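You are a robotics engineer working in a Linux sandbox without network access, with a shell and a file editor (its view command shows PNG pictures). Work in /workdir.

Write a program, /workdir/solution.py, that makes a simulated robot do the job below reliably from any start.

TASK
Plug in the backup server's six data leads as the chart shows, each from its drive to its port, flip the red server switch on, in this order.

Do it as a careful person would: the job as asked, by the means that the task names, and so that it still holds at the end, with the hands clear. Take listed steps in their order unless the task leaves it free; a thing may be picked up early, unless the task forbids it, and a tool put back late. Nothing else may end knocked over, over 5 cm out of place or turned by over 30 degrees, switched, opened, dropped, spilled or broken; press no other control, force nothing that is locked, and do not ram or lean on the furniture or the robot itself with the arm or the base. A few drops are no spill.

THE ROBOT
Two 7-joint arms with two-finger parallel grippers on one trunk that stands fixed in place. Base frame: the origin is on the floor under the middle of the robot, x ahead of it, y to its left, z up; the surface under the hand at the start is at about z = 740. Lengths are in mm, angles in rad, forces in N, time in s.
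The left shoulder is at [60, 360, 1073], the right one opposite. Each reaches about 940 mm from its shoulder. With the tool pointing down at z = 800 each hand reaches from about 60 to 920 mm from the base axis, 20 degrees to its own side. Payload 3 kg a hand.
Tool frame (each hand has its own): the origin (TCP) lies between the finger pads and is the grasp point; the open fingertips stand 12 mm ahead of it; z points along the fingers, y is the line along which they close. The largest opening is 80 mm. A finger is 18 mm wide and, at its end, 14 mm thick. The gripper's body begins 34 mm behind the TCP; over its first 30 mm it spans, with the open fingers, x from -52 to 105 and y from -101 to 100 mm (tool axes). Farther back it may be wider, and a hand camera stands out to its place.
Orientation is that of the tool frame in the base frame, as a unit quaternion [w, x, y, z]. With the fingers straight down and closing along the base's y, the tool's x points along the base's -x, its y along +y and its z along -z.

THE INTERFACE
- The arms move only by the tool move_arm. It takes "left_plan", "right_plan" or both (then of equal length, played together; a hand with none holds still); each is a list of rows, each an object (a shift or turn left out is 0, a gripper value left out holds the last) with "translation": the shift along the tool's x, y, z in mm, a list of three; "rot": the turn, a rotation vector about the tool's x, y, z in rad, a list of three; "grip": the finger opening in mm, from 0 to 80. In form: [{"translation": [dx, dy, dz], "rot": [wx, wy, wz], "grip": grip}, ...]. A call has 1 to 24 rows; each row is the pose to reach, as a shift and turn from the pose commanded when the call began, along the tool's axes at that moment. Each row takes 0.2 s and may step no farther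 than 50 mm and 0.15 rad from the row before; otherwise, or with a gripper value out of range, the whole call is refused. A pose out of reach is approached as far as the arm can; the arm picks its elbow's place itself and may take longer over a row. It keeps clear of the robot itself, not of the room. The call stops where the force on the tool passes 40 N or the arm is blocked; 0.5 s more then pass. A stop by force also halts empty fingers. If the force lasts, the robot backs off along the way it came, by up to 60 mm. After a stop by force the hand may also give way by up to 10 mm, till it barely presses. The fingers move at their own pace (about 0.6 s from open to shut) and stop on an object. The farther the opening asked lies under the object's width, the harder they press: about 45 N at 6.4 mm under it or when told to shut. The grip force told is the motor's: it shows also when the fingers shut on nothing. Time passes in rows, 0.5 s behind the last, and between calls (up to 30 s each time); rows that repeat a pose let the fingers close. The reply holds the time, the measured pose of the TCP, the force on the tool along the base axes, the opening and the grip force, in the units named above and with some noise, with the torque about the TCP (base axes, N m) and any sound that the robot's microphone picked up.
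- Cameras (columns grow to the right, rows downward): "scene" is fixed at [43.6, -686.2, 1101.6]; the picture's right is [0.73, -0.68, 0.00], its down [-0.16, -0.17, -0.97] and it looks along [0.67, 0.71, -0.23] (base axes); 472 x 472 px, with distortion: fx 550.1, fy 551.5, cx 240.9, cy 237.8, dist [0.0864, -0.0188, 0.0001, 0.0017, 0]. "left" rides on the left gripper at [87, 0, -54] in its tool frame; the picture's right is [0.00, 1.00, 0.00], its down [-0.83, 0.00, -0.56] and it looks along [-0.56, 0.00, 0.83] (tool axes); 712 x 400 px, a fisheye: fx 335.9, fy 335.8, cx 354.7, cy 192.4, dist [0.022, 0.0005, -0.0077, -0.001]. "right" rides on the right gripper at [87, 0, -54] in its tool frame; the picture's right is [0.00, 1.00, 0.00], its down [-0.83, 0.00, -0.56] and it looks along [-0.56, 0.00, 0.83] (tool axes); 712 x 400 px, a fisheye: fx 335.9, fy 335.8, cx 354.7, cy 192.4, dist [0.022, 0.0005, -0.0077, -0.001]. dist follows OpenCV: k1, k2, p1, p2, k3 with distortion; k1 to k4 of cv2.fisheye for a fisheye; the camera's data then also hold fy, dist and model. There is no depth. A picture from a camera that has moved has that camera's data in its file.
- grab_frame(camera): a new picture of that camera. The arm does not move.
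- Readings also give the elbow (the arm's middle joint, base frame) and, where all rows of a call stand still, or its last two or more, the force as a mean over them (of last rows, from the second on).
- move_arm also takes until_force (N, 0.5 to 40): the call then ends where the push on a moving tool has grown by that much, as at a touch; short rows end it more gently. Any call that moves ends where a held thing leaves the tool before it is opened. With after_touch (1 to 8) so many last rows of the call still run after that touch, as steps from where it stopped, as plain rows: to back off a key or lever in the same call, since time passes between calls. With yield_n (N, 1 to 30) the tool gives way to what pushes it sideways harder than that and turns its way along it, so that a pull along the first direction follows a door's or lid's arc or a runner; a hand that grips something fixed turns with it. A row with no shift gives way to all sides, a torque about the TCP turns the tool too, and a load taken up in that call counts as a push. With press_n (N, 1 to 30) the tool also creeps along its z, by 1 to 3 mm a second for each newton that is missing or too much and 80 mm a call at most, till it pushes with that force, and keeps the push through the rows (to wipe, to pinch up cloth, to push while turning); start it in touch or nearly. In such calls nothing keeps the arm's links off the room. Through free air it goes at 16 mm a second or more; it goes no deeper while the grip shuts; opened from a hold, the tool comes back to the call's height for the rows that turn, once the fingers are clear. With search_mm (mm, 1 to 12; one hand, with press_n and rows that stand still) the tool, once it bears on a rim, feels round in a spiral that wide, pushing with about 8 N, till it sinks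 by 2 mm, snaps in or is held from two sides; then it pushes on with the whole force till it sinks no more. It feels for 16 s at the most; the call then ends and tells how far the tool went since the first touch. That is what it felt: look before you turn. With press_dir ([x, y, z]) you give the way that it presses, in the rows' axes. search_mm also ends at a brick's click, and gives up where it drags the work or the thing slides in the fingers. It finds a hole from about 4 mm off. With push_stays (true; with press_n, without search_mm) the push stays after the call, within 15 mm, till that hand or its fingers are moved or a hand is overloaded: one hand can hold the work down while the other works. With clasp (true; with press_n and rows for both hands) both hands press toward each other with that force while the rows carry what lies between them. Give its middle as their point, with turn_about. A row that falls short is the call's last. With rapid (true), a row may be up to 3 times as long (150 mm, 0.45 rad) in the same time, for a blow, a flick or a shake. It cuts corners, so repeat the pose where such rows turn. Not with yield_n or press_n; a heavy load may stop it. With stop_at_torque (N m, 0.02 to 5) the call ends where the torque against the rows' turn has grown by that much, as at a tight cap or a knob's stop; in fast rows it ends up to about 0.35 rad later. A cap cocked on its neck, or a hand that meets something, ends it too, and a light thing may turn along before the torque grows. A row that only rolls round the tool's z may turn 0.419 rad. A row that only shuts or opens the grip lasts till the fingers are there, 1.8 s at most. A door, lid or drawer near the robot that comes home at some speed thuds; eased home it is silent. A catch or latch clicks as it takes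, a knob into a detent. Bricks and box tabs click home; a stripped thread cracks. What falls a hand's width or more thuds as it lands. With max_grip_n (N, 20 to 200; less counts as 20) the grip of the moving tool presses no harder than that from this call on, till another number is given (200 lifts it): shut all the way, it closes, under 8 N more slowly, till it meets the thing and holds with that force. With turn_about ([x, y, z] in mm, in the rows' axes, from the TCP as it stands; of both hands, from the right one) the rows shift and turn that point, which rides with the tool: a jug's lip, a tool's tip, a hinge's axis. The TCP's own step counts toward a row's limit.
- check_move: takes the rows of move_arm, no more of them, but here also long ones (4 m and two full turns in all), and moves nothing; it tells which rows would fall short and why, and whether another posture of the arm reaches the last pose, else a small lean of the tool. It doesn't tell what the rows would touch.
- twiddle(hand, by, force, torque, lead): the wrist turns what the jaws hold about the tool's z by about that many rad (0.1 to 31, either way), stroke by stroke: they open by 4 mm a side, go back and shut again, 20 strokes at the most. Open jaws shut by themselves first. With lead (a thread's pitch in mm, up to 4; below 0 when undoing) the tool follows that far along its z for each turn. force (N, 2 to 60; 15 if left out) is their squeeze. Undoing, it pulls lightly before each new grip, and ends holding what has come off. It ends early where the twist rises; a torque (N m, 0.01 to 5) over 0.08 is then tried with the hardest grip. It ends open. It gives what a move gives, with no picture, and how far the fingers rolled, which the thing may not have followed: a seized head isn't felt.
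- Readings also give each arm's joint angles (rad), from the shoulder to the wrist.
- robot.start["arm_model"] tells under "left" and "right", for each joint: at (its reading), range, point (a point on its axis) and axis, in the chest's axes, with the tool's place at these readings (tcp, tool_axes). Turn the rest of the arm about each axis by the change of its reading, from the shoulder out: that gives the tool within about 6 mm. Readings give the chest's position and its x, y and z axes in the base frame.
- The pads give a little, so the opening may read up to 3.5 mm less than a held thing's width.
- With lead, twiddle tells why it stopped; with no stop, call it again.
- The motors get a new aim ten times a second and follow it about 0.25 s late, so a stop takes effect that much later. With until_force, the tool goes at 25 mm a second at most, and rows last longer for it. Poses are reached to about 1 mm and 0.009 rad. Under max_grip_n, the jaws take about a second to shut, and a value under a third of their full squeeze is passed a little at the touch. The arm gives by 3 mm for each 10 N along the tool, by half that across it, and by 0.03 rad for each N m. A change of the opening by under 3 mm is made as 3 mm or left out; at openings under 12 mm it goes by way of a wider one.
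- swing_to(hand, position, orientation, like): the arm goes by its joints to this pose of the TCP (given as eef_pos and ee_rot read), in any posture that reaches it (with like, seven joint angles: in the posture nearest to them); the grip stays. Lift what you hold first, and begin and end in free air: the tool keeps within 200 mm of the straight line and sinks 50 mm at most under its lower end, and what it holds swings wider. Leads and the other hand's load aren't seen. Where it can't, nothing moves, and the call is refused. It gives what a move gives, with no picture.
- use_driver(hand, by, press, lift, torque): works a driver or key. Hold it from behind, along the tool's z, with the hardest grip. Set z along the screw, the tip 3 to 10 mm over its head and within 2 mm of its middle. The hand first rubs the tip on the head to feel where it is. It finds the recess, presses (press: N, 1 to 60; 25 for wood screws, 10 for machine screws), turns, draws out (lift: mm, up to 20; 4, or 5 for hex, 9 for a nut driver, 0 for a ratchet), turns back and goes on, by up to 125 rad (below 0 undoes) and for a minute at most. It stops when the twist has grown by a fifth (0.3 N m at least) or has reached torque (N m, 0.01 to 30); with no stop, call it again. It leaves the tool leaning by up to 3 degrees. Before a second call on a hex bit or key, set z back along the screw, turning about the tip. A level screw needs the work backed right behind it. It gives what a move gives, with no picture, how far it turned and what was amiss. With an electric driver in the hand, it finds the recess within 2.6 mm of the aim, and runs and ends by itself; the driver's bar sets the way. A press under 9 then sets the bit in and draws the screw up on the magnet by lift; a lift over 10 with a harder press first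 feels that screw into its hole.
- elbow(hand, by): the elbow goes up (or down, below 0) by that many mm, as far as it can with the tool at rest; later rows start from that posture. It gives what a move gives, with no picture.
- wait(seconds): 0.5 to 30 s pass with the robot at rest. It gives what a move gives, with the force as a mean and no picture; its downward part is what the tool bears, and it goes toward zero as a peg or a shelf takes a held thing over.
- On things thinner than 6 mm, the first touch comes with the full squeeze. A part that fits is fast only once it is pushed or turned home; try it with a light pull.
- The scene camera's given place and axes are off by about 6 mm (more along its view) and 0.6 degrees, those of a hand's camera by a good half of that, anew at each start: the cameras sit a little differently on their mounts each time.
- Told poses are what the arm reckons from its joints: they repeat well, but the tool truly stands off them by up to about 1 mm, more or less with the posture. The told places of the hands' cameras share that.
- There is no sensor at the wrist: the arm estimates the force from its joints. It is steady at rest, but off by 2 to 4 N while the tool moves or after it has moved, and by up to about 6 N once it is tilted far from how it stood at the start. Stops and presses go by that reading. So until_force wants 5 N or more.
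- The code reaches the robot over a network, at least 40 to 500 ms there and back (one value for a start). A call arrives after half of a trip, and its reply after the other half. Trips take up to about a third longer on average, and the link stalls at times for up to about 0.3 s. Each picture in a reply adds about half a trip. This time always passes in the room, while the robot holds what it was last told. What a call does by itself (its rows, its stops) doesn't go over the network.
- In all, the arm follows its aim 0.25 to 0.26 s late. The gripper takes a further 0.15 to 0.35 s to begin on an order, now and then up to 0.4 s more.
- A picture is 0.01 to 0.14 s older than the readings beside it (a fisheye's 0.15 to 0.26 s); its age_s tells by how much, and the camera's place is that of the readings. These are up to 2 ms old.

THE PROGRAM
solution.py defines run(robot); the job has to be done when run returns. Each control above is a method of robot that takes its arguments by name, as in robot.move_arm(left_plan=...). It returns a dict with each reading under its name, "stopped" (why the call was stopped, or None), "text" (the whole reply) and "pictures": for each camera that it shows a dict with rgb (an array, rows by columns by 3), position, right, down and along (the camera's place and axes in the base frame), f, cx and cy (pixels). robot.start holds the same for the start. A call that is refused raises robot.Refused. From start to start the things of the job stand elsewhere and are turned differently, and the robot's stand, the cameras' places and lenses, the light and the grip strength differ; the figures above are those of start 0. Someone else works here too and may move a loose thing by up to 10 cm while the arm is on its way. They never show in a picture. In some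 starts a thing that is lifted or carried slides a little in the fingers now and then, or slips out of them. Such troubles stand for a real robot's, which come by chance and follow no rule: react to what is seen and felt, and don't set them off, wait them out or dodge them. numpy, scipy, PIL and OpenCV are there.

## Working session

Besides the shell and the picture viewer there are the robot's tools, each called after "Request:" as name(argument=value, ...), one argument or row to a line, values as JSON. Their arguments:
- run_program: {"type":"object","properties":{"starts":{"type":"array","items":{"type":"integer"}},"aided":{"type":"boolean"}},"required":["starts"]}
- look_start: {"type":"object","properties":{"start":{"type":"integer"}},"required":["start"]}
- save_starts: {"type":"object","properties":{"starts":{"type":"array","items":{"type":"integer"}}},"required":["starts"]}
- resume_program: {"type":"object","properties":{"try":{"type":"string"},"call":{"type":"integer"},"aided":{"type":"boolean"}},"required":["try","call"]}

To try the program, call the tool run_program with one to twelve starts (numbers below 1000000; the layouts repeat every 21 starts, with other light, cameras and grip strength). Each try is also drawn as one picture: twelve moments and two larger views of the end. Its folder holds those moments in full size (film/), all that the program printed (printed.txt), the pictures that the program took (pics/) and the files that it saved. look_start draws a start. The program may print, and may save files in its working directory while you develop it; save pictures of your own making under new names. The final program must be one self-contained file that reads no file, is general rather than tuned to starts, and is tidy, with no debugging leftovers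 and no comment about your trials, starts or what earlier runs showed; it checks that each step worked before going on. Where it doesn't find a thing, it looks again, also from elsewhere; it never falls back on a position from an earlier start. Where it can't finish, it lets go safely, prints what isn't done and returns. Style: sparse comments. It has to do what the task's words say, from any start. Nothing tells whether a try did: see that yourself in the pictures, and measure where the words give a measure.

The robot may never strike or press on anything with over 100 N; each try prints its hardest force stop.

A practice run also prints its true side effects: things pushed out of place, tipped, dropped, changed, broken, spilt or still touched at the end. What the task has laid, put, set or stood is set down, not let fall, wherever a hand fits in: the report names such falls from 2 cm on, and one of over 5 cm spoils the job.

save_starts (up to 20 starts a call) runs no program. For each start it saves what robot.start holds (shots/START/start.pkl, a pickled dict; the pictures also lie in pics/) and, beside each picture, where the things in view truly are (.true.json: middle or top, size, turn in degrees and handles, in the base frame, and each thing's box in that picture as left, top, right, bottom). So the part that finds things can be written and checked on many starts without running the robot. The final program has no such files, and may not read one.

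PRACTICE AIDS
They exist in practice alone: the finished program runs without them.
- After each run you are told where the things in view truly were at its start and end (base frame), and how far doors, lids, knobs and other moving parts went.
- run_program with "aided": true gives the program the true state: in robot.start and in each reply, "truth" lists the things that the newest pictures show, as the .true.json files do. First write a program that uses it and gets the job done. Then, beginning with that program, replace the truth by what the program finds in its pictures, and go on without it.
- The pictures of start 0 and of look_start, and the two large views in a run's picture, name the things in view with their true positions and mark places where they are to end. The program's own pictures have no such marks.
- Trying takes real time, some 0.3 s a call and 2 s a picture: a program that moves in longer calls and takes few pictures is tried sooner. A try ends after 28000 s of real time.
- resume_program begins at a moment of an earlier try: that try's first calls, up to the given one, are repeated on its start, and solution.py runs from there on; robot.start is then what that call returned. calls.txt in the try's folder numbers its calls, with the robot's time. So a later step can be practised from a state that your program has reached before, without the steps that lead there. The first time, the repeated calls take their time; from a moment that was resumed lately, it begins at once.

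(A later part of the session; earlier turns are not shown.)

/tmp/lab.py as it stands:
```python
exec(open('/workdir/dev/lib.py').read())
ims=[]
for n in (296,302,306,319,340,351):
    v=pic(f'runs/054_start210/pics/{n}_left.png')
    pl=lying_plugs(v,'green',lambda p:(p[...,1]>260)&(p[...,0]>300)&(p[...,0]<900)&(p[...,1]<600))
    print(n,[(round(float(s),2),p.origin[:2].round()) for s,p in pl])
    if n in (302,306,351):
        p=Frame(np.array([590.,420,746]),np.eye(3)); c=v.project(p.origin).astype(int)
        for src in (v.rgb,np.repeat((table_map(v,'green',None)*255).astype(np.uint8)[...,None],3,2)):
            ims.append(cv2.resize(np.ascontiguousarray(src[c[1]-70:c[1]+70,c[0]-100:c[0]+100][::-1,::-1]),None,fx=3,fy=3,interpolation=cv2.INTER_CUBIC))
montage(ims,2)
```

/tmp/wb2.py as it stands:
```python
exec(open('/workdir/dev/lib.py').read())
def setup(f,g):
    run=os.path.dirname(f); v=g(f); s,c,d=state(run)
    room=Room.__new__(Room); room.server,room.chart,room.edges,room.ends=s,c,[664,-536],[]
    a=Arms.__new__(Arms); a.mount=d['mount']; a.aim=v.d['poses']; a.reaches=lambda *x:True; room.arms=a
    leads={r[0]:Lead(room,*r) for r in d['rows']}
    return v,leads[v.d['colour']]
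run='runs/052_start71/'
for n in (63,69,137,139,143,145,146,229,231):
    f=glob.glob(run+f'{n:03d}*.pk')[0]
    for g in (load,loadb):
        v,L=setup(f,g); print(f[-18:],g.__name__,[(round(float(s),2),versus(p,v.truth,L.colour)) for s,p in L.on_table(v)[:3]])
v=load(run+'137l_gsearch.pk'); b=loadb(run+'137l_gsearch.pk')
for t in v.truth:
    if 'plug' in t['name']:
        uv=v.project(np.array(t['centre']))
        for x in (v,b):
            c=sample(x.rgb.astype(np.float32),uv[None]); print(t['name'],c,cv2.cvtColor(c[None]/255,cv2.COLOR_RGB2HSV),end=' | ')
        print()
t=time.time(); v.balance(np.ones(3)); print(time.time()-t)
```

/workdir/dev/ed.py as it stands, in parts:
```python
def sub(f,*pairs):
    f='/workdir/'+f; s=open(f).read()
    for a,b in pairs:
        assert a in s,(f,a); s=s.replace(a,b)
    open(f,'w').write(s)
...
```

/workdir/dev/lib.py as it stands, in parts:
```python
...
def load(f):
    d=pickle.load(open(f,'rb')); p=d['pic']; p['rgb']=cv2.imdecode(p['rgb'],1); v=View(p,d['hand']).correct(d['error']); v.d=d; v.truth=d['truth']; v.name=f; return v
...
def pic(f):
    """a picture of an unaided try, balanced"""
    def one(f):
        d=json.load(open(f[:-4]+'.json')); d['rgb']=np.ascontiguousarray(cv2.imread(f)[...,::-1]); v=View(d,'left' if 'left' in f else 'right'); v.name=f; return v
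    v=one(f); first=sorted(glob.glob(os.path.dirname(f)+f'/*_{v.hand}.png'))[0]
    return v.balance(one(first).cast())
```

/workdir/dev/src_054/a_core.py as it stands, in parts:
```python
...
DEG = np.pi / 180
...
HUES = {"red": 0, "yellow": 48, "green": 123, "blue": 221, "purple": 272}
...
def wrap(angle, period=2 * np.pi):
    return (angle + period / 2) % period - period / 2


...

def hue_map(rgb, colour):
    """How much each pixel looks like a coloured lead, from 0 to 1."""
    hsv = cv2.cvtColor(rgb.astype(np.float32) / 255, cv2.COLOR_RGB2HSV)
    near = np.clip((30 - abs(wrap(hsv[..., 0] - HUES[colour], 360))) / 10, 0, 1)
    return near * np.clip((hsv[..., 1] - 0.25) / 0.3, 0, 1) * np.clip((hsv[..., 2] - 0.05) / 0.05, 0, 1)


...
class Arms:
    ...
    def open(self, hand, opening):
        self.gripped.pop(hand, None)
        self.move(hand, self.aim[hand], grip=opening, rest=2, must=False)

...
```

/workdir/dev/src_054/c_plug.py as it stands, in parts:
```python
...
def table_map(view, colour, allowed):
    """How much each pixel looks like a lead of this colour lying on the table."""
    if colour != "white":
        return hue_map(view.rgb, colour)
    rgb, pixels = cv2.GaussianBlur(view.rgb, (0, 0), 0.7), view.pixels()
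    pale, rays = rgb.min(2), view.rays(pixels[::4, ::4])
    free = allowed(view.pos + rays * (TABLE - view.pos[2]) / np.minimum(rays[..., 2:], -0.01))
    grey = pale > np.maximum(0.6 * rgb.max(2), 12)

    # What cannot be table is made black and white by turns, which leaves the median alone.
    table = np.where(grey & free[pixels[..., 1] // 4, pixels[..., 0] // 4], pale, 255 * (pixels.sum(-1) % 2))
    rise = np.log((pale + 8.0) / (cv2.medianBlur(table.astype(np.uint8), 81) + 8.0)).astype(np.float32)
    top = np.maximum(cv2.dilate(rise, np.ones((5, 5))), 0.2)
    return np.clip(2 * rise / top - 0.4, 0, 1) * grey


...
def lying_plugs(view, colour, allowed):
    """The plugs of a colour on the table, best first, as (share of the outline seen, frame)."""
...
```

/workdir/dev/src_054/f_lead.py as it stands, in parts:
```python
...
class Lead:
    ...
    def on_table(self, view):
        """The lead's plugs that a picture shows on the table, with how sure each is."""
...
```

View /workdir/v/a.png

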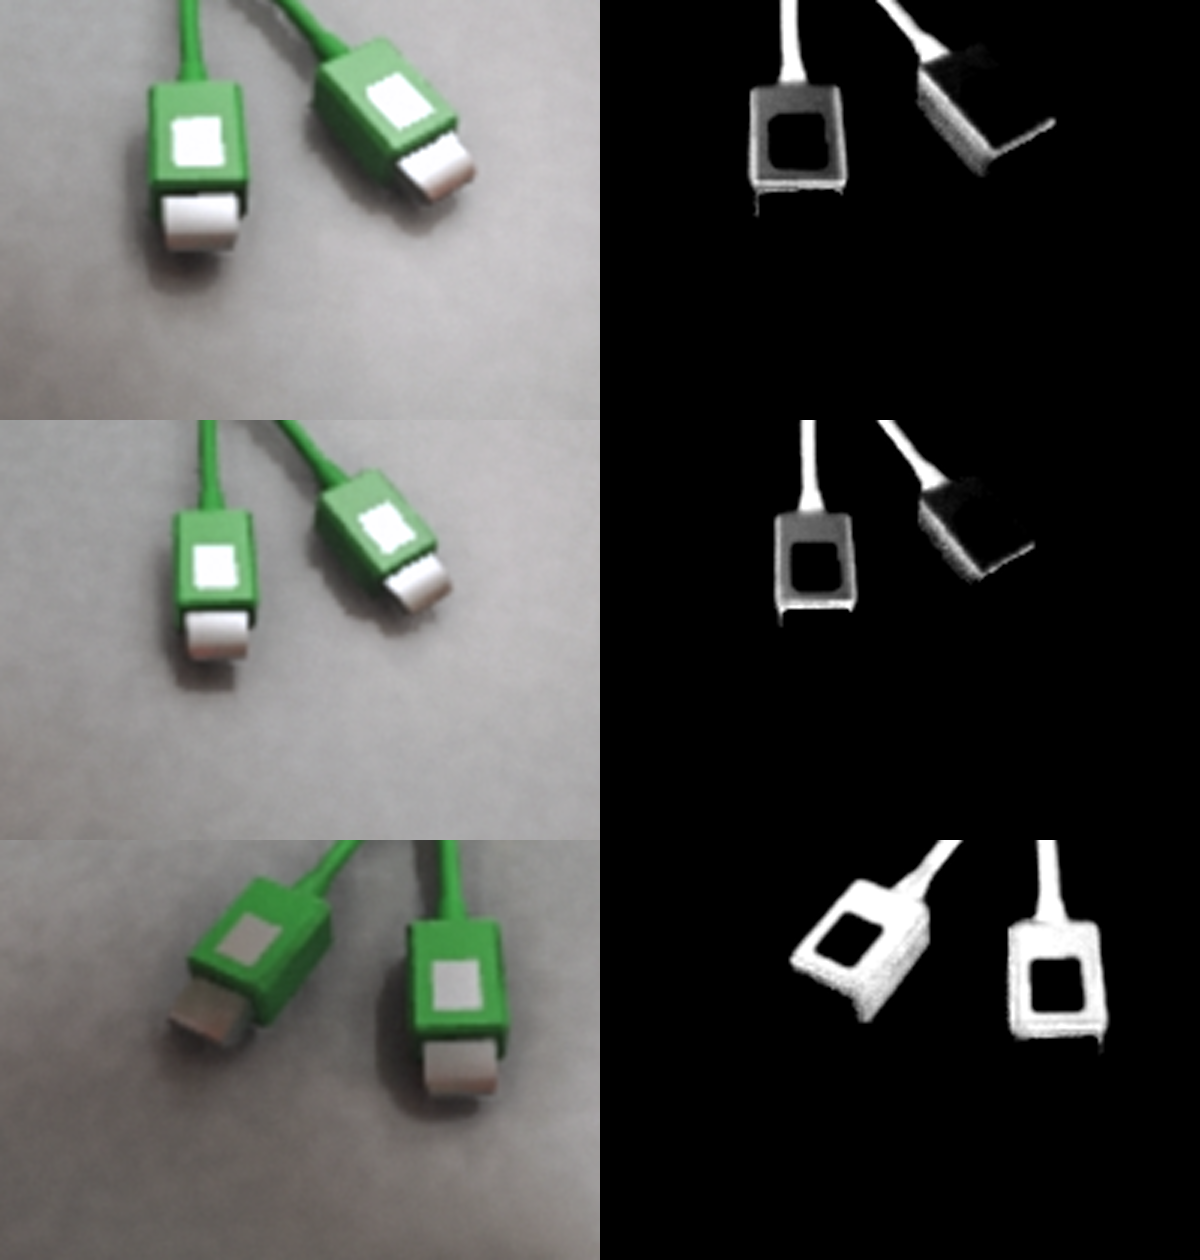

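```bash
cd /workdir; cat > /tmp/gl.py <<'EOF'
exec(open('/tmp/wb2.py').read().split("run='runs")[0])
old_table=table_map
def parts(rgb,colour):
    hsv = cv2.cvtColor(rgb.astype(np.float32) / 255, cv2.COLOR_RGB2HSV)
    near = np.clip((30 - abs(wrap(hsv[..., 0] - HUES[colour], 360))) / 10, 0, 1)
    return near*np.clip((hsv[..., 2] - 0.05) / 0.05, 0, 1),hsv[...,1]
def B(view,colour,allowed):
    n,s=parts(view.rgb,colour); return n*np.clip((s-0.13)/0.16,0,1)
def C(view,colour,allowed):
    n,s=parts(view.rgb,colour); t=n*s
    top=np.clip(cv2.dilate(t,np.ones((5,5))),0.3,0.8)
    return np.clip(2.67*t/top-0.83,0,1)
def D(view,colour,allowed):
    n,s=parts(view.rgb,colour); t=n*s
    top=np.clip(cv2.dilate(t,np.ones((3,3))),0.3,0.8)
    return np.clip(2.67*t/top-0.83,0,1)
VARS={'A':old_table,'B':B,'C':C,'D':D}
if __name__=='__main__' and len(sys.argv)==1:
    for n in (296,302,306,319,340,351):
        v=pic(f'runs/054_start210/pics/{n}_left.png')
        for k,m in VARS.items():
            table_map=m
            pl=lying_plugs(v,'green',lambda p:(p[...,1]>260)&(p[...,0]>300)&(p[...,0]<900)&(p[...,1]<600))
            print(n,k,[(round(float(s),2),p.origin[:2].round(1)) for s,p in pl])
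elif __name__=='__main__':
    part=int(sys.argv[1]); out=[]
    fs=sorted(f for r in ('048','049','052','053') for k in ('home_in','search') for f in glob.glob(f'runs/{r}_*/*{k}.pk'))
    rng=np.random.default_rng(0); fs=[f for f in fs if rng.random()<(0.4 if 'home' in f else 0.15)][part::2]
    for f in fs:
        try: v,L=setup(f,loadb)
        except Exception as e: continue
        if not v.truth: continue
        for colour in ('red','yellow','green','blue','purple'):
            ts=[t for t in v.truth if t['name']==colour+' plug' and t['centre'][2]<760]
            if not ts and colour!=v.d['colour']: continue
            L.colour=colour
            for k,m in VARS.items():
                table_map=m
                for s,p in L.on_table(v):
                    c=p(0.5*Z); t=min(ts,key=lambda t:np.linalg.norm(t['centre']-c)) if ts else None
                    w=p.R[:,0]
                    out.append(dict(f=f,k=k,colour=colour,s=s,c=c,d=None if t is None else c-t['centre'],yaw=None if t is None else wrap(np.arctan2(w[1],w[0])-t['yaw']*DEG,np.pi)/DEG,dist=np.linalg.norm(c-v.pos)))
    pickle.dump(out,open(f'/tmp/gl{part}.pk','wb'))
EOF
time python3 /tmp/gl.py; (python3 /tmp/gl.py 0 > /tmp/gl0.log 2>&1 &) ; (python3 /tmp/gl.py 1 > /tmp/gl1.log 2>&1 &) ; sleep 420; ls -la /tmp/gl*
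```

```text
296 A [(0.78, array([607. , 400.2])), (0.78, array([570.4, 401.9])), (0.45, array([606.1, 384.9])), (0.38, array([592.4, 342.1])), (0.32, array([584.7, 358.8]))]
296 B [(0.91, array([606.5, 399.4])), (0.89, array([570.4, 401.2])), (0.45, array([585.2, 356.8])), (0.42, array([598.3, 278.2])), (0.41, array([589. , 335.1]))]
296 C [(0.9, array([606.9, 399.8])), (0.9, array([570.5, 401.6])), (0.49, array([606.1, 385.7])), (0.48, array([586.2, 326.3])), (0.45, array([584.9, 357. ]))]
296 D [(0.91, array([606.8, 399.5])), (0.89, array([570.5, 401.4])), (0.45, array([584.5, 354.9])), (0.45, array([589.2, 335.1])), (0.44, array([598.7, 278. ]))]
302 A [(0.37, array([602.4, 404.7])), (0.33, array([586.6, 375.6])), (0.23, array([588.1, 345.3]))]
302 B [(0.75, array([602.2, 404.1])), (0.69, array([567.1, 406.2])), (0.41, array([583.2, 333.6])), (0.37, array([563.1, 262.2])), (0.21, array([566.3, 387.4]))]
302 C [(0.78, array([602.1, 403.9])), (0.74, array([567.1, 405.9])), (0.37, array([583.3, 333.5])), (0.34, array([563.5, 263.1])), (0.24, array([574.6, 344.4]))]
302 D [(0.8, array([602.1, 403.5])), (0.78, array([567.2, 405.8])), (0.41, array([583.1, 333.5])), (0.36, array([563.1, 262.4])), (0.24, array([574.5, 344.6]))]
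306 A [(0.42, array([601.8, 403.5])), (0.3, array([588. , 347.4])), (0.28, array([584.8, 371.7]))]
306 B [(0.79, array([601.7, 402.8])), (0.7, array([566.1, 405.2])), (0.44, array([583.1, 334.5])), (0.29, array([579. , 355.1])), (0.25, array([566.3, 384.1]))]
306 C [(0.79, array([601.5, 402.5])), (0.77, array([566.1, 405. ])), (0.42, array([583.1, 333.9])), (0.37, array([561.7, 259.9])), (0.25, array([565.6, 384.1]))]
306 D [(0.82, array([601.6, 402.4])), (0.79, array([566.2, 404.8])), (0.43, array([583. , 334.1])), (0.38, array([561.4, 259.8])), (0.25, array([565.5, 384.1]))]
319 A [(0.81, array([607.2, 399.9])), (0.76, array([570.8, 402. ])), (0.45, array([606.4, 384.9])), (0.39, array([579.5, 340. ])), (0.3, array([566.4, 386.4]))]
319 B [(0.91, array([606.7, 399.2])), (0.89, array([570.6, 401.1])), (0.51, array([586.3, 326.7])), (0.44, array([598.8, 278.8])), (0.44, array([585.2, 356.8]))]
319 C [(0.91, array([607.1, 399.5])), (0.89, array([570.9, 401.5])), (0.48, array([591.5, 341.2])), (0.44, array([584.8, 357. ])), (0.42, array([598.5, 278.9]))]
319 D [(0.91, array([607. , 399.3])), (0.89, array([570.8, 401.1])), (0.52, array([585.7, 324.7])), (0.45, array([598.8, 279. ])), (0.44, array([585.3, 356.8]))]
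340 A [(0.77, array([572.5, 403.9])), (0.75, array([608.5, 401.7])), (0.4, array([591.2, 337.4])), (0.32, array([574. , 387.5])), (0.27, array([583.7, 350.7]))]
340 B [(0.82, array([572.7, 403.1])), (0.82, array([608., 401.])), (0.51, array([585. , 344.4])), (0.48, array([584.4, 318.3])), (0.34, array([611.5, 271.3]))]
340 C [(0.85, array([608.2, 401.4])), (0.84, array([572.7, 403.4])), (0.49, array([585. , 345.8])), (0.4, array([587.8, 318.4])), (0.31, array([611. , 276.5]))]
340 D [(0.86, array([608. , 401.1])), (0.83, array([572.6, 403. ])), (0.51, array([584.9, 344.7])), (0.4, array([585.5, 318. ])), (0.33, array([611.1, 275.5]))]
351 A [(0.67, array([602.2, 402.4])), (0.63, array([566.3, 404.4])), (0.32, array([584.4, 340.1])), (0.27, array([580.9, 364.5])), (0.21, array([600.7, 378.4]))]
351 B [(0.87, array([601.7, 401.2])), (0.78, array([566.3, 403.5])), (0.42, array([582. , 318.4])), (0.4, array([580.1, 362. ])), (0.26, array([600.6, 381.3]))]
351 C [(0.85, array([601.8, 401.6])), (0.78, array([566.4, 403. ])), (0.36, array([583.6, 333.9])), (0.29, array([580.9, 362.9])), (0.26, array([601.2, 379. ]))]
351 D [(0.87, array([601.7, 401.4])), (0.81, array([566.3, 403. ])), (0.42, array([582. , 318.1])), (0.4, array([580. , 362.5])), (0.27, array([601.2, 381.5]))]
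-rw-r--r-- 1 agent agent 2320 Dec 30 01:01 /tmp/gl.py
-rw-r--r-- 1 agent agent    0 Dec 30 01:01 /tmp/gl0.log
-rw-r--r-- 1 agent agent    0 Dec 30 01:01 /tmp/gl1.log
real	0m15.092s
user	0m14.766s
sys	0m0.408s
```

```bash
cd /workdir; for i in $(seq 56); do [ -f /tmp/gl0.pk -a -f /tmp/gl1.pk ] && break; sleep 10; done; ls -la /tmp/gl*
```

```text
-rw-r--r-- 1 agent agent   2320 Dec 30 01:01 /tmp/gl.py
-rw-r--r-- 1 agent agent      0 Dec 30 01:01 /tmp/gl0.log
-rw-r--r-- 1 agent agent 402732 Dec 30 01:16 /tmp/gl0.pk
-rw-r--r-- 1 agent agent      0 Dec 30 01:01 /tmp/gl1.log
-rw-r--r-- 1 agent agent 420700 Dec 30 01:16 /tmp/gl1.pk
```

```bash
cd /workdir; cat > /tmp/gl2.py <<'EOF'
import pickle,numpy as np
np.set_printoptions(precision=2,suppress=True,linewidth=170)
o=sum([pickle.load(open(f'/tmp/gl{i}.pk','rb')) for i in (0,1)],[])
for name,sel in (('near',lambda e:e['dist']<260),('far',lambda e:e['dist']>=260)):
  for k in sorted({e['k'] for e in o}):
    es=[e for e in o if e['k']==k and e['d'] is not None and sel(e)]
    good=[e for e in es if np.linalg.norm(e['d'][:2])<7]; bad=[e for e in es if np.linalg.norm(e['d'][:2])>=7]
    d=np.array([e['d'] for e in good]); s=np.array([e['s'] for e in good]); b=np.array([e['s'] for e in bad])
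    print(name,k,'good',len(good),'>0.8',(s>0.8).sum(),'>0.65',(s>0.65).sum(),'mean',s.mean().round(3),'d',d.mean(0),d.std(0),'yaw',np.sqrt(np.median([e['yaw']**2 for e in good])).round(1),'| bad',len(bad),'>.65',(b>0.65).sum(),'>.8',(b>0.8).sum())
for k in sorted({e['k'] for e in o}):
    s=np.array([e['s'] for e in o if e['k']==k and e['colour']=='purple']); print('purple',k,np.histogram(s,[.5,.6,.7,.8,.9,1.01])[0])
for e in o:
    if e['k']=='D' and e['d'] is not None and np.linalg.norm(e['d'][:2])>=7 and e['s']>0.65: print(e['f'][5:],e['colour'],round(e['s'],2),e['c'].round(),e['d'].round(),round(e['dist']))
EOF
python3 /tmp/gl2.py
```

```text
near A good 258 >0.8 238 >0.65 254 mean 0.923 d [-0.48 -0.09  0.17] [0.94 0.67 0.36] yaw 0.4 | bad 1 >.65 0 >.8 0
near B good 266 >0.8 159 >0.65 228 mean 0.803 d [-0.53 -0.07  0.56] [1.14 0.91 0.16] yaw 0.8 | bad 4 >.65 0 >.8 0
near C good 261 >0.8 233 >0.65 254 mean 0.908 d [-0.62 -0.09  0.49] [1.01 0.82 0.18] yaw 0.5 | bad 8 >.65 0 >.8 0
near D good 260 >0.8 175 >0.65 241 mean 0.831 d [-0.55 -0.11  0.56] [1.05 0.9  0.16] yaw 0.8 | bad 9 >.65 0 >.8 0
far A good 423 >0.8 324 >0.65 391 mean 0.873 d [ 0.3  -0.12  0.02] [1.52 1.59 0.85] yaw 1.3 | bad 127 >.65 14 >.8 4
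far B good 408 >0.8 208 >0.65 364 mean 0.799 d [0.78 0.07 0.14] [1.57 1.81 0.17] yaw 2.7 | bad 380 >.65 38 >.8 3
far C good 412 >0.8 336 >0.65 380 mean 0.886 d [ 0.29 -0.15  0.06] [1.36 1.5  0.86] yaw 1.4 | bad 363 >.65 36 >.8 4
far D good 415 >0.8 298 >0.65 370 mean 0.839 d [ 0.45 -0.14  0.09] [1.57 1.52 0.85] yaw 2.0 | bad 390 >.65 44 >.8 7
purple A [11  5  4  2 44]
purple B [ 6  2 11 34 21]
purple C [13  3  4  9 51]
purple D [15  4  8 28 29]
048_start45/015l_bsearch.pk yellow 0.66 [ 806. -402.  746.] [170. -30.  -0.] 945
048_start51/071r_gsearch.pk green 0.66 [774. 322. 746.] [149. -47.   0.] 926
048_start54/016r_bsearch.pk red 0.67 [649. 122. 746.] [ 77. -61.  -0.] 709
048_start58/139r_rsearch.pk red 0.87 [579. 121. 746.] [5. 9. 0.] 625
048_start58/139r_rsearch.pk red 0.67 [582. 124. 746.] [ 8. 12. -0.] 629
048_start60/015l_bsearch.pk yellow 0.66 [ 778. -443.  746.] [158. -58.   0.] 963
048_start68/048l_wsearch.pk red 0.67 [597. 636. 746.] [162. 482.   0.] 689
048_start68/048l_wsearch.pk yellow 0.66 [ 526. -292.  746.] [63. 22.  0.] 525
049_start101/043r_wsearch.pk red 0.69 [670. 132. 746.] [ 96. -76.  -0.] 725
049_start101/043r_wsearch.pk red 0.66 [589. 123. 746.] [ 41. -45.  -0.] 692
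049_start122/041l_wsearch.pk yellow 0.68 [ 768. -381.  746.] [162. -15.   0.] 907
049_start65/043l_whome_in.pk yellow 0.65 [ 655. -426.  746.] [149. -35.   0.] 780
049_start81/079l_ghome_in.pk yellow 0.71 [ 773. -406.  746.] [131. -64.   0.] 799
049_start81/079l_ghome_in.pk yellow 0.65 [ 760. -391.  747.] [118. -49.   1.] 780
049_start94/102l_ghome_in.pk red 0.86 [443.  63. 746.] [-2.  8. -0.] 320
049_start94/130r_yhome_in.pk red 0.67 [524. -29. 746.] [ 79. -84.  -0.] 441
052_start121/042r_wsearch.pk green 0.67 [709. 287. 746.] [143. -60.  -0.] 869
052_start70/044l_whome_in.pk yellow 0.87 [ 679. -332.  746.] [175.  26.   0.] 655
052_start70/044l_whome_in.pk yellow 0.72 [ 676. -320.  747.] [172.  38.   1.] 643
052_start71/188r_gsearch.pk red 0.66 [543. 275. 746.] [137.  23.   0.] 737
053_start163/016r_bsearch.pk green 0.67 [708. 288. 746.] [142. -59.  -0.] 872
048_start48/016r_bsearch.pk red 0.65 [612.  76. 746.] [ 89. -17.  -0.] 692
048_start48/016r_bsearch.pk green 0.67 [629. 238. 746.] [ 77. -68.  -0.] 828
048_start48/016r_bsearch.pk green 0.66 [702. 259. 746.] [125. -88.  -0.] 868
048_start48/016r_bsearch.pk green 0.65 [685. 268. 746.] [108. -79.   0.] 870
048_start51/042r_wsearch.pk green 0.67 [773. 324. 746.] [148. -45.   0.] 927
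048_start54/042r_wsearch.pk red 0.67 [650. 122. 746.] [ 78. -61.  -0.] 709
048_start54/077r_gsearch.pk red 0.68 [648. 122. 746.] [ 76. -61.  -0.] 708
049_start100/016r_bsearch.pk green 0.68 [706. 285. 746.] [140. -62.  -0.] 870
049_start100/016r_bsearch.pk green 0.66 [685. 293. 746.] [119. -54.   0.] 869
049_start101/105r_ysearch.pk red 0.67 [603. 125. 746.] [ 50. -41.  -0.] 697
049_start65/016r_bsearch.pk green 0.69 [797. 348. 746.] [157.   4.   0.] 955
049_start79/167l_rsearch.pk purple 0.89 [ 563. -338.  746.] [ -3. -49.   0.] 572
049_start81/103l_ysearch.pk yellow 0.71 [ 786. -432.  746.] [144. -90.   0.] 958
049_start94/096r_gsearch.pk red 0.89 [439.  51. 746.] [-6. -4.  0.] 525
049_start94/096r_gsearch.pk green 0.67 [589. 251. 746.] [120. -75.  -0.] 733
052_start72/043r_wsearch.pk green 0.65 [777. 319. 746.] [152. -50.   0.] 924
052_start75/047l_wsearch.pk yellow 0.7 [ 636. -354.  746.] [146.  25.   0.] 843
053_start136/083r_gsearch.pk green 0.66 [599. 257. 746.] [130. -69.  -0.] 736
053_start136/083r_gsearch.pk purple 0.9 [ 448. -309.  746.] [-18. -44.   0.] 339
053_start163/043r_wsearch.pk red 0.84 [619. 126. 746.] [1. 7. 0.] 712
053_start92/106l_ysearch.pk yellow 0.7 [ 682. -278.  746.] [ 3. -8.  0.] 844
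053_start92/106l_ysearch.pk yellow 0.68 [ 720. -237.  746.] [41. 33.  0.] 826
053_start92/136r_rsearch.pk red 0.65 [568. 310. 746.] [162.  58.  -0.] 786
```

```bash
cd /workdir; python3 - <<'EOF'
s=open('/tmp/gl.py').read()
s=s.replace("VARS={'A':old_table,'B':B,'C':C,'D':D}",'''def E(view,colour,allowed):
    return np.maximum(hue_map(view.rgb,colour),cv2.erode(B(view,colour,allowed),np.ones((3,3))))
def F(view,colour,allowed):
    n,s=parts(view.rgb,colour)
    return np.maximum(hue_map(view.rgb,colour),cv2.erode(n*np.clip((s-0.08)/0.1,0,1),np.ones((3,3))))
VARS={'E':E,'F':F}''').replace("/tmp/gl{part}","/tmp/glb{part}")
open('/tmp/glb.py','w').write(s)
s=open('/tmp/gl2.py').read().replace("o=sum([pickle.load(open(f'/tmp/gl{i}.pk','rb')) for i in (0,1)],[])","o=sum([pickle.load(open(f'/tmp/gl{i}.pk','rb')) for i in (0,1,'b0','b1')],[])").replace("e['k']=='D'","e['k']=='F'")
open('/tmp/gl2.py','w').write(s)
EOF
python3 /tmp/glb.py;  (python3 /tmp/glb.py 0 > /tmp/gl0.log 2>&1 &) ; (python3 /tmp/glb.py 1 > /tmp/gl1.log 2>&1 &) ; for i in $(seq 54); do [ -f /tmp/glb0.pk -a -f /tmp/glb1.pk ] && break; sleep 10; done; python3 /tmp/gl2.py
```

```text
296 E [(0.84, array([606.9, 400. ])), (0.83, array([570.4, 401.9])), (0.47, array([592.3, 341.3])), (0.4, array([606.2, 385.1])), (0.39, array([584.3, 358.5]))]
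296 F [(0.88, array([606.9, 399.7])), (0.86, array([570.4, 401.6])), (0.51, array([579.5, 342.9])), (0.48, array([584.8, 319.6])), (0.48, array([606.1, 385.1]))]
302 E [(0.58, array([602.4, 404.7])), (0.32, array([578.2, 406. ])), (0.32, array([583.5, 332.4])), (0.24, array([574.9, 344.5])), (0.2, array([569.5, 387.5]))]
302 F [(0.7, array([602.2, 404.2])), (0.55, array([566.7, 406.5])), (0.35, array([583.4, 333.3])), (0.25, array([574.9, 344.5])), (0.2, array([569.7, 387.7]))]
306 E [(0.6, array([601.8, 403.5])), (0.42, array([565.4, 406.4])), (0.31, array([588. , 347.6])), (0.31, array([578.2, 389.8])), (0.24, array([578.2, 354.8]))]
306 F [(0.71, array([601.7, 403. ])), (0.56, array([566. , 405.9])), (0.39, array([583.2, 333.4])), (0.34, array([562. , 260.7])), (0.26, array([578.3, 354.6]))]
319 E [(0.84, array([607.1, 399.8])), (0.81, array([570.8, 401.9])), (0.47, array([579.4, 341. ])), (0.41, array([606.4, 385.4])), (0.27, array([613. , 265.9]))]
319 F [(0.89, array([607. , 399.5])), (0.85, array([570.8, 401.3])), (0.51, array([592.2, 340.6])), (0.41, array([585. , 358.2])), (0.33, array([612.6, 265.6]))]
340 E [(0.78, array([608.5, 401.7])), (0.62, array([574.3, 396.1])), (0.42, array([591.2, 337.3])), (0.33, array([590.1, 366.6])), (0.29, array([570.2, 414. ]))]
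340 F [(0.83, array([608.3, 401.4])), (0.69, array([573.6, 398.7])), (0.46, array([591.2, 337.8])), (0.34, array([590.1, 366.4])), (0.26, array([615. , 260.7]))]
351 E [(0.68, array([602.3, 402.4])), (0.67, array([566.2, 404.2])), (0.34, array([585.3, 338.6])), (0.27, array([580.4, 364. ])), (0.2, array([600.2, 379.1]))]
351 F [(0.77, array([602. , 401.8])), (0.73, array([566.2, 403.7])), (0.37, array([585.4, 339.1])), (0.27, array([580.7, 364.8])), (0.23, array([602.1, 378.4]))]
near A good 258 >0.8 238 >0.65 254 mean 0.923 d [-0.48 -0.09  0.17] [0.94 0.67 0.36] yaw 0.4 | bad 1 >.65 0 >.8 0
near B good 266 >0.8 159 >0.65 228 mean 0.803 d [-0.53 -0.07  0.56] [1.14 0.91 0.16] yaw 0.8 | bad 4 >.65 0 >.8 0
near C good 261 >0.8 233 >0.65 254 mean 0.908 d [-0.62 -0.09  0.49] [1.01 0.82 0.18] yaw 0.5 | bad 8 >.65 0 >.8 0
near D good 260 >0.8 175 >0.65 241 mean 0.831 d [-0.55 -0.11  0.56] [1.05 0.9  0.16] yaw 0.8 | bad 9 >.65 0 >.8 0
near E good 261 >0.8 247 >0.65 253 mean 0.931 d [-0.47 -0.06  0.21] [0.96 0.69 0.35] yaw 0.4 | bad 3 >.65 0 >.8 0
near F good 261 >0.8 234 >0.65 252 mean 0.909 d [-0.57 -0.05  0.38] [0.99 0.8  0.29] yaw 0.5 | bad 5 >.65 0 >.8 0
far A good 423 >0.8 324 >0.65 391 mean 0.873 d [ 0.3  -0.12  0.02] [1.52 1.59 0.85] yaw 1.3 | bad 127 >.65 14 >.8 4
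far B good 408 >0.8 208 >0.65 364 mean 0.799 d [0.78 0.07 0.14] [1.57 1.81 0.17] yaw 2.7 | bad 380 >.65 38 >.8 3
far C good 412 >0.8 336 >0.65 380 mean 0.886 d [ 0.29 -0.15  0.06] [1.36 1.5  0.86] yaw 1.4 | bad 363 >.65 36 >.8 4
far D good 415 >0.8 298 >0.65 370 mean 0.839 d [ 0.45 -0.14  0.09] [1.57 1.52 0.85] yaw 2.0 | bad 390 >.65 44 >.8 7
far E good 426 >0.8 334 >0.65 385 mean 0.878 d [ 0.31 -0.11  0.02] [1.47 1.64 0.85] yaw 1.3 | bad 141 >.65 15 >.8 4
far F good 434 >0.8 334 >0.65 384 mean 0.874 d [ 0.31 -0.08  0.04] [1.53 1.64 0.84] yaw 1.6 | bad 191 >.65 14 >.8 5
purple A [11  5  4  2 44]
purple B [ 6  2 11 34 21]
purple C [13  3  4  9 51]
purple D [15  4  8 28 29]
purple E [ 7 11  3  0 46]
purple F [ 4  5  7  7 47]
048_start45/015l_bsearch.pk yellow 0.75 [ 800. -396.  746.] [164. -24.   0.] 937
048_start53/076l_gsearch.pk yellow 0.66 [336. 645. 746.] [-67. 910.   0.] 488
048_start58/139r_rsearch.pk red 0.84 [582. 123. 746.] [ 8. 11.  0.] 628
048_start61/071r_wsearch.pk red 0.71 [319. -59. 746.] [-396. -186.    0.] 539
049_start65/043l_whome_in.pk yellow 0.69 [ 656. -416.  747.] [150. -25.   1.] 771
049_start65/043l_whome_in.pk yellow 0.66 [896. 523. 746.] [390. 914.   0.] 502
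049_start94/102l_ghome_in.pk red 0.84 [443.  62. 746.] [-2.  7. -0.] 320
052_start98/055l_wsearch.pk yellow 0.68 [ 712. -348.  746.] [170.  48.  -0.] 863
052_start98/055l_wsearch.pk yellow 0.68 [433. 550. 746.] [-109.  946.    0.] 440
048_start43/044l_wsearch.pk yellow 0.66 [334. 646. 746.] [-114.  882.    0.] 485
049_start118/041l_wsearch.pk yellow 0.69 [433. 549. 746.] [-84. 914.   0.] 433
049_start79/167l_rsearch.pk purple 0.87 [ 564. -338.  746.] [ -2. -49.   0.] 572
049_start94/096r_gsearch.pk red 0.93 [439.  51. 746.] [-6. -4.  0.] 525
053_start136/083r_gsearch.pk purple 0.98 [ 448. -309.  746.] [-18. -44.   0.] 339
```

```bash
cd /workdir; python3 - <<'EOF'
exec(open('dev/ed.py').read())
sub('src/a_core.py',('def hue_map(rgb, colour):','def hue_map(rgb, colour, palest=0.25):'),
 ('return near * np.clip((hsv[..., 1] - 0.25) / 0.3, 0, 1) * np.clip((hsv[..., 2] - 0.05) / 0.05, 0, 1)',
  'return near * np.clip((hsv[..., 1] / palest - 1) / 1.2, 0, 1) * np.clip(hsv[..., 2] / 0.05 - 1, 0, 1)'))
sub('src/c_plug.py',('''    if colour != "white":
        return hue_map(view.rgb, colour)
    rgb, pixels''','''    if colour != "white":
        # Glare pales a plug's top, so a faint tint counts where it is broad.
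        return np.maximum(hue_map(view.rgb, colour), cv2.erode(hue_map(view.rgb, colour, 0.1), np.ones((3, 3))))
    rgb, pixels'''))
EOF
python3 dev/final.py; diff solution.py dev/solution_054.py; python3 /tmp/lab.py
```

```text
once: ['run', '__call__']
attr never read: set()
1641 lines; longest [119, 119, 119, 119, 119, 120, 120, 120] ; over 120: 0
["# The server's own axes: from the middle of the port row back to the drives, to the left, and up.", "# The far views come first, as a camera's error shifts them least.", "# A plug's own axes: from the middle of its body along its width, its thickness, and toward its tip.", "# Glare pales a plug's top, so a faint tint counts where it is broad.", '# What cannot be table is made black and white by turns, which leaves the median alone.', '# The labels repeat, so the rough place may be off along their row.', "# Ways to take a lying plug: a place along it with its cost, and the hand's roll, skew and lean.", '# The lean keeps the wrist from its stretched posture, where forces read wrongly.', "# A little lift on the way makes the plug follow the cord's twist.", "# Near the end of the wrist's range the plug goes in a little aslant."]
[] 
87c87
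< def hue_map(rgb, colour, palest=0.25):
---
> def hue_map(rgb, colour):
91c91
<     return near * np.clip((hsv[..., 1] / palest - 1) / 1.2, 0, 1) * np.clip(hsv[..., 2] / 0.05 - 1, 0, 1)
---
>     return near * np.clip((hsv[..., 1] - 0.25) / 0.3, 0, 1) * np.clip((hsv[..., 2] - 0.05) / 0.05, 0, 1)
667,668c667
<         # Glare pales a plug's top, so a faint tint counts where it is broad.
<         return np.maximum(hue_map(view.rgb, colour), cv2.erode(hue_map(view.rgb, colour, 0.1), np.ones((3, 3))))
---
>         return hue_map(view.rgb, colour)
296 [(0.86, array([607., 400.])), (0.85, array([570., 402.])), (0.5, array([592., 342.])), (0.46, array([606., 385.])), (0.4, array([584., 358.]))]
302 [(0.67, array([602., 404.])), (0.5, array([566., 407.])), (0.33, array([584., 333.])), (0.26, array([575., 344.])), (0.19, array([569., 389.]))]
306 [(0.68, array([602., 403.])), (0.51, array([566., 406.])), (0.34, array([588., 347.])), (0.33, array([578., 390.])), (0.24, array([578., 354.]))]
319 [(0.87, array([607., 400.])), (0.83, array([571., 402.])), (0.5, array([580., 342.])), (0.43, array([606., 385.])), (0.31, array([613., 266.]))]
340 [(0.81, array([608., 401.])), (0.67, array([574., 398.])), (0.38, array([584., 316.])), (0.35, array([588., 344.])), (0.29, array([570., 414.]))]
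351 [(0.72, array([602., 402.])), (0.7, array([566., 404.])), (0.34, array([584., 340.])), (0.26, array([580., 364.])), (0.2, array([601., 382.]))]
```

```bash
cd /workdir; cp solution.py dev/solution_055.py; cp -r src dev/src_055; md5sum solution.py
```

```text
ce158c4ccfb47f8c64eedacadbfff759  solution.py
```

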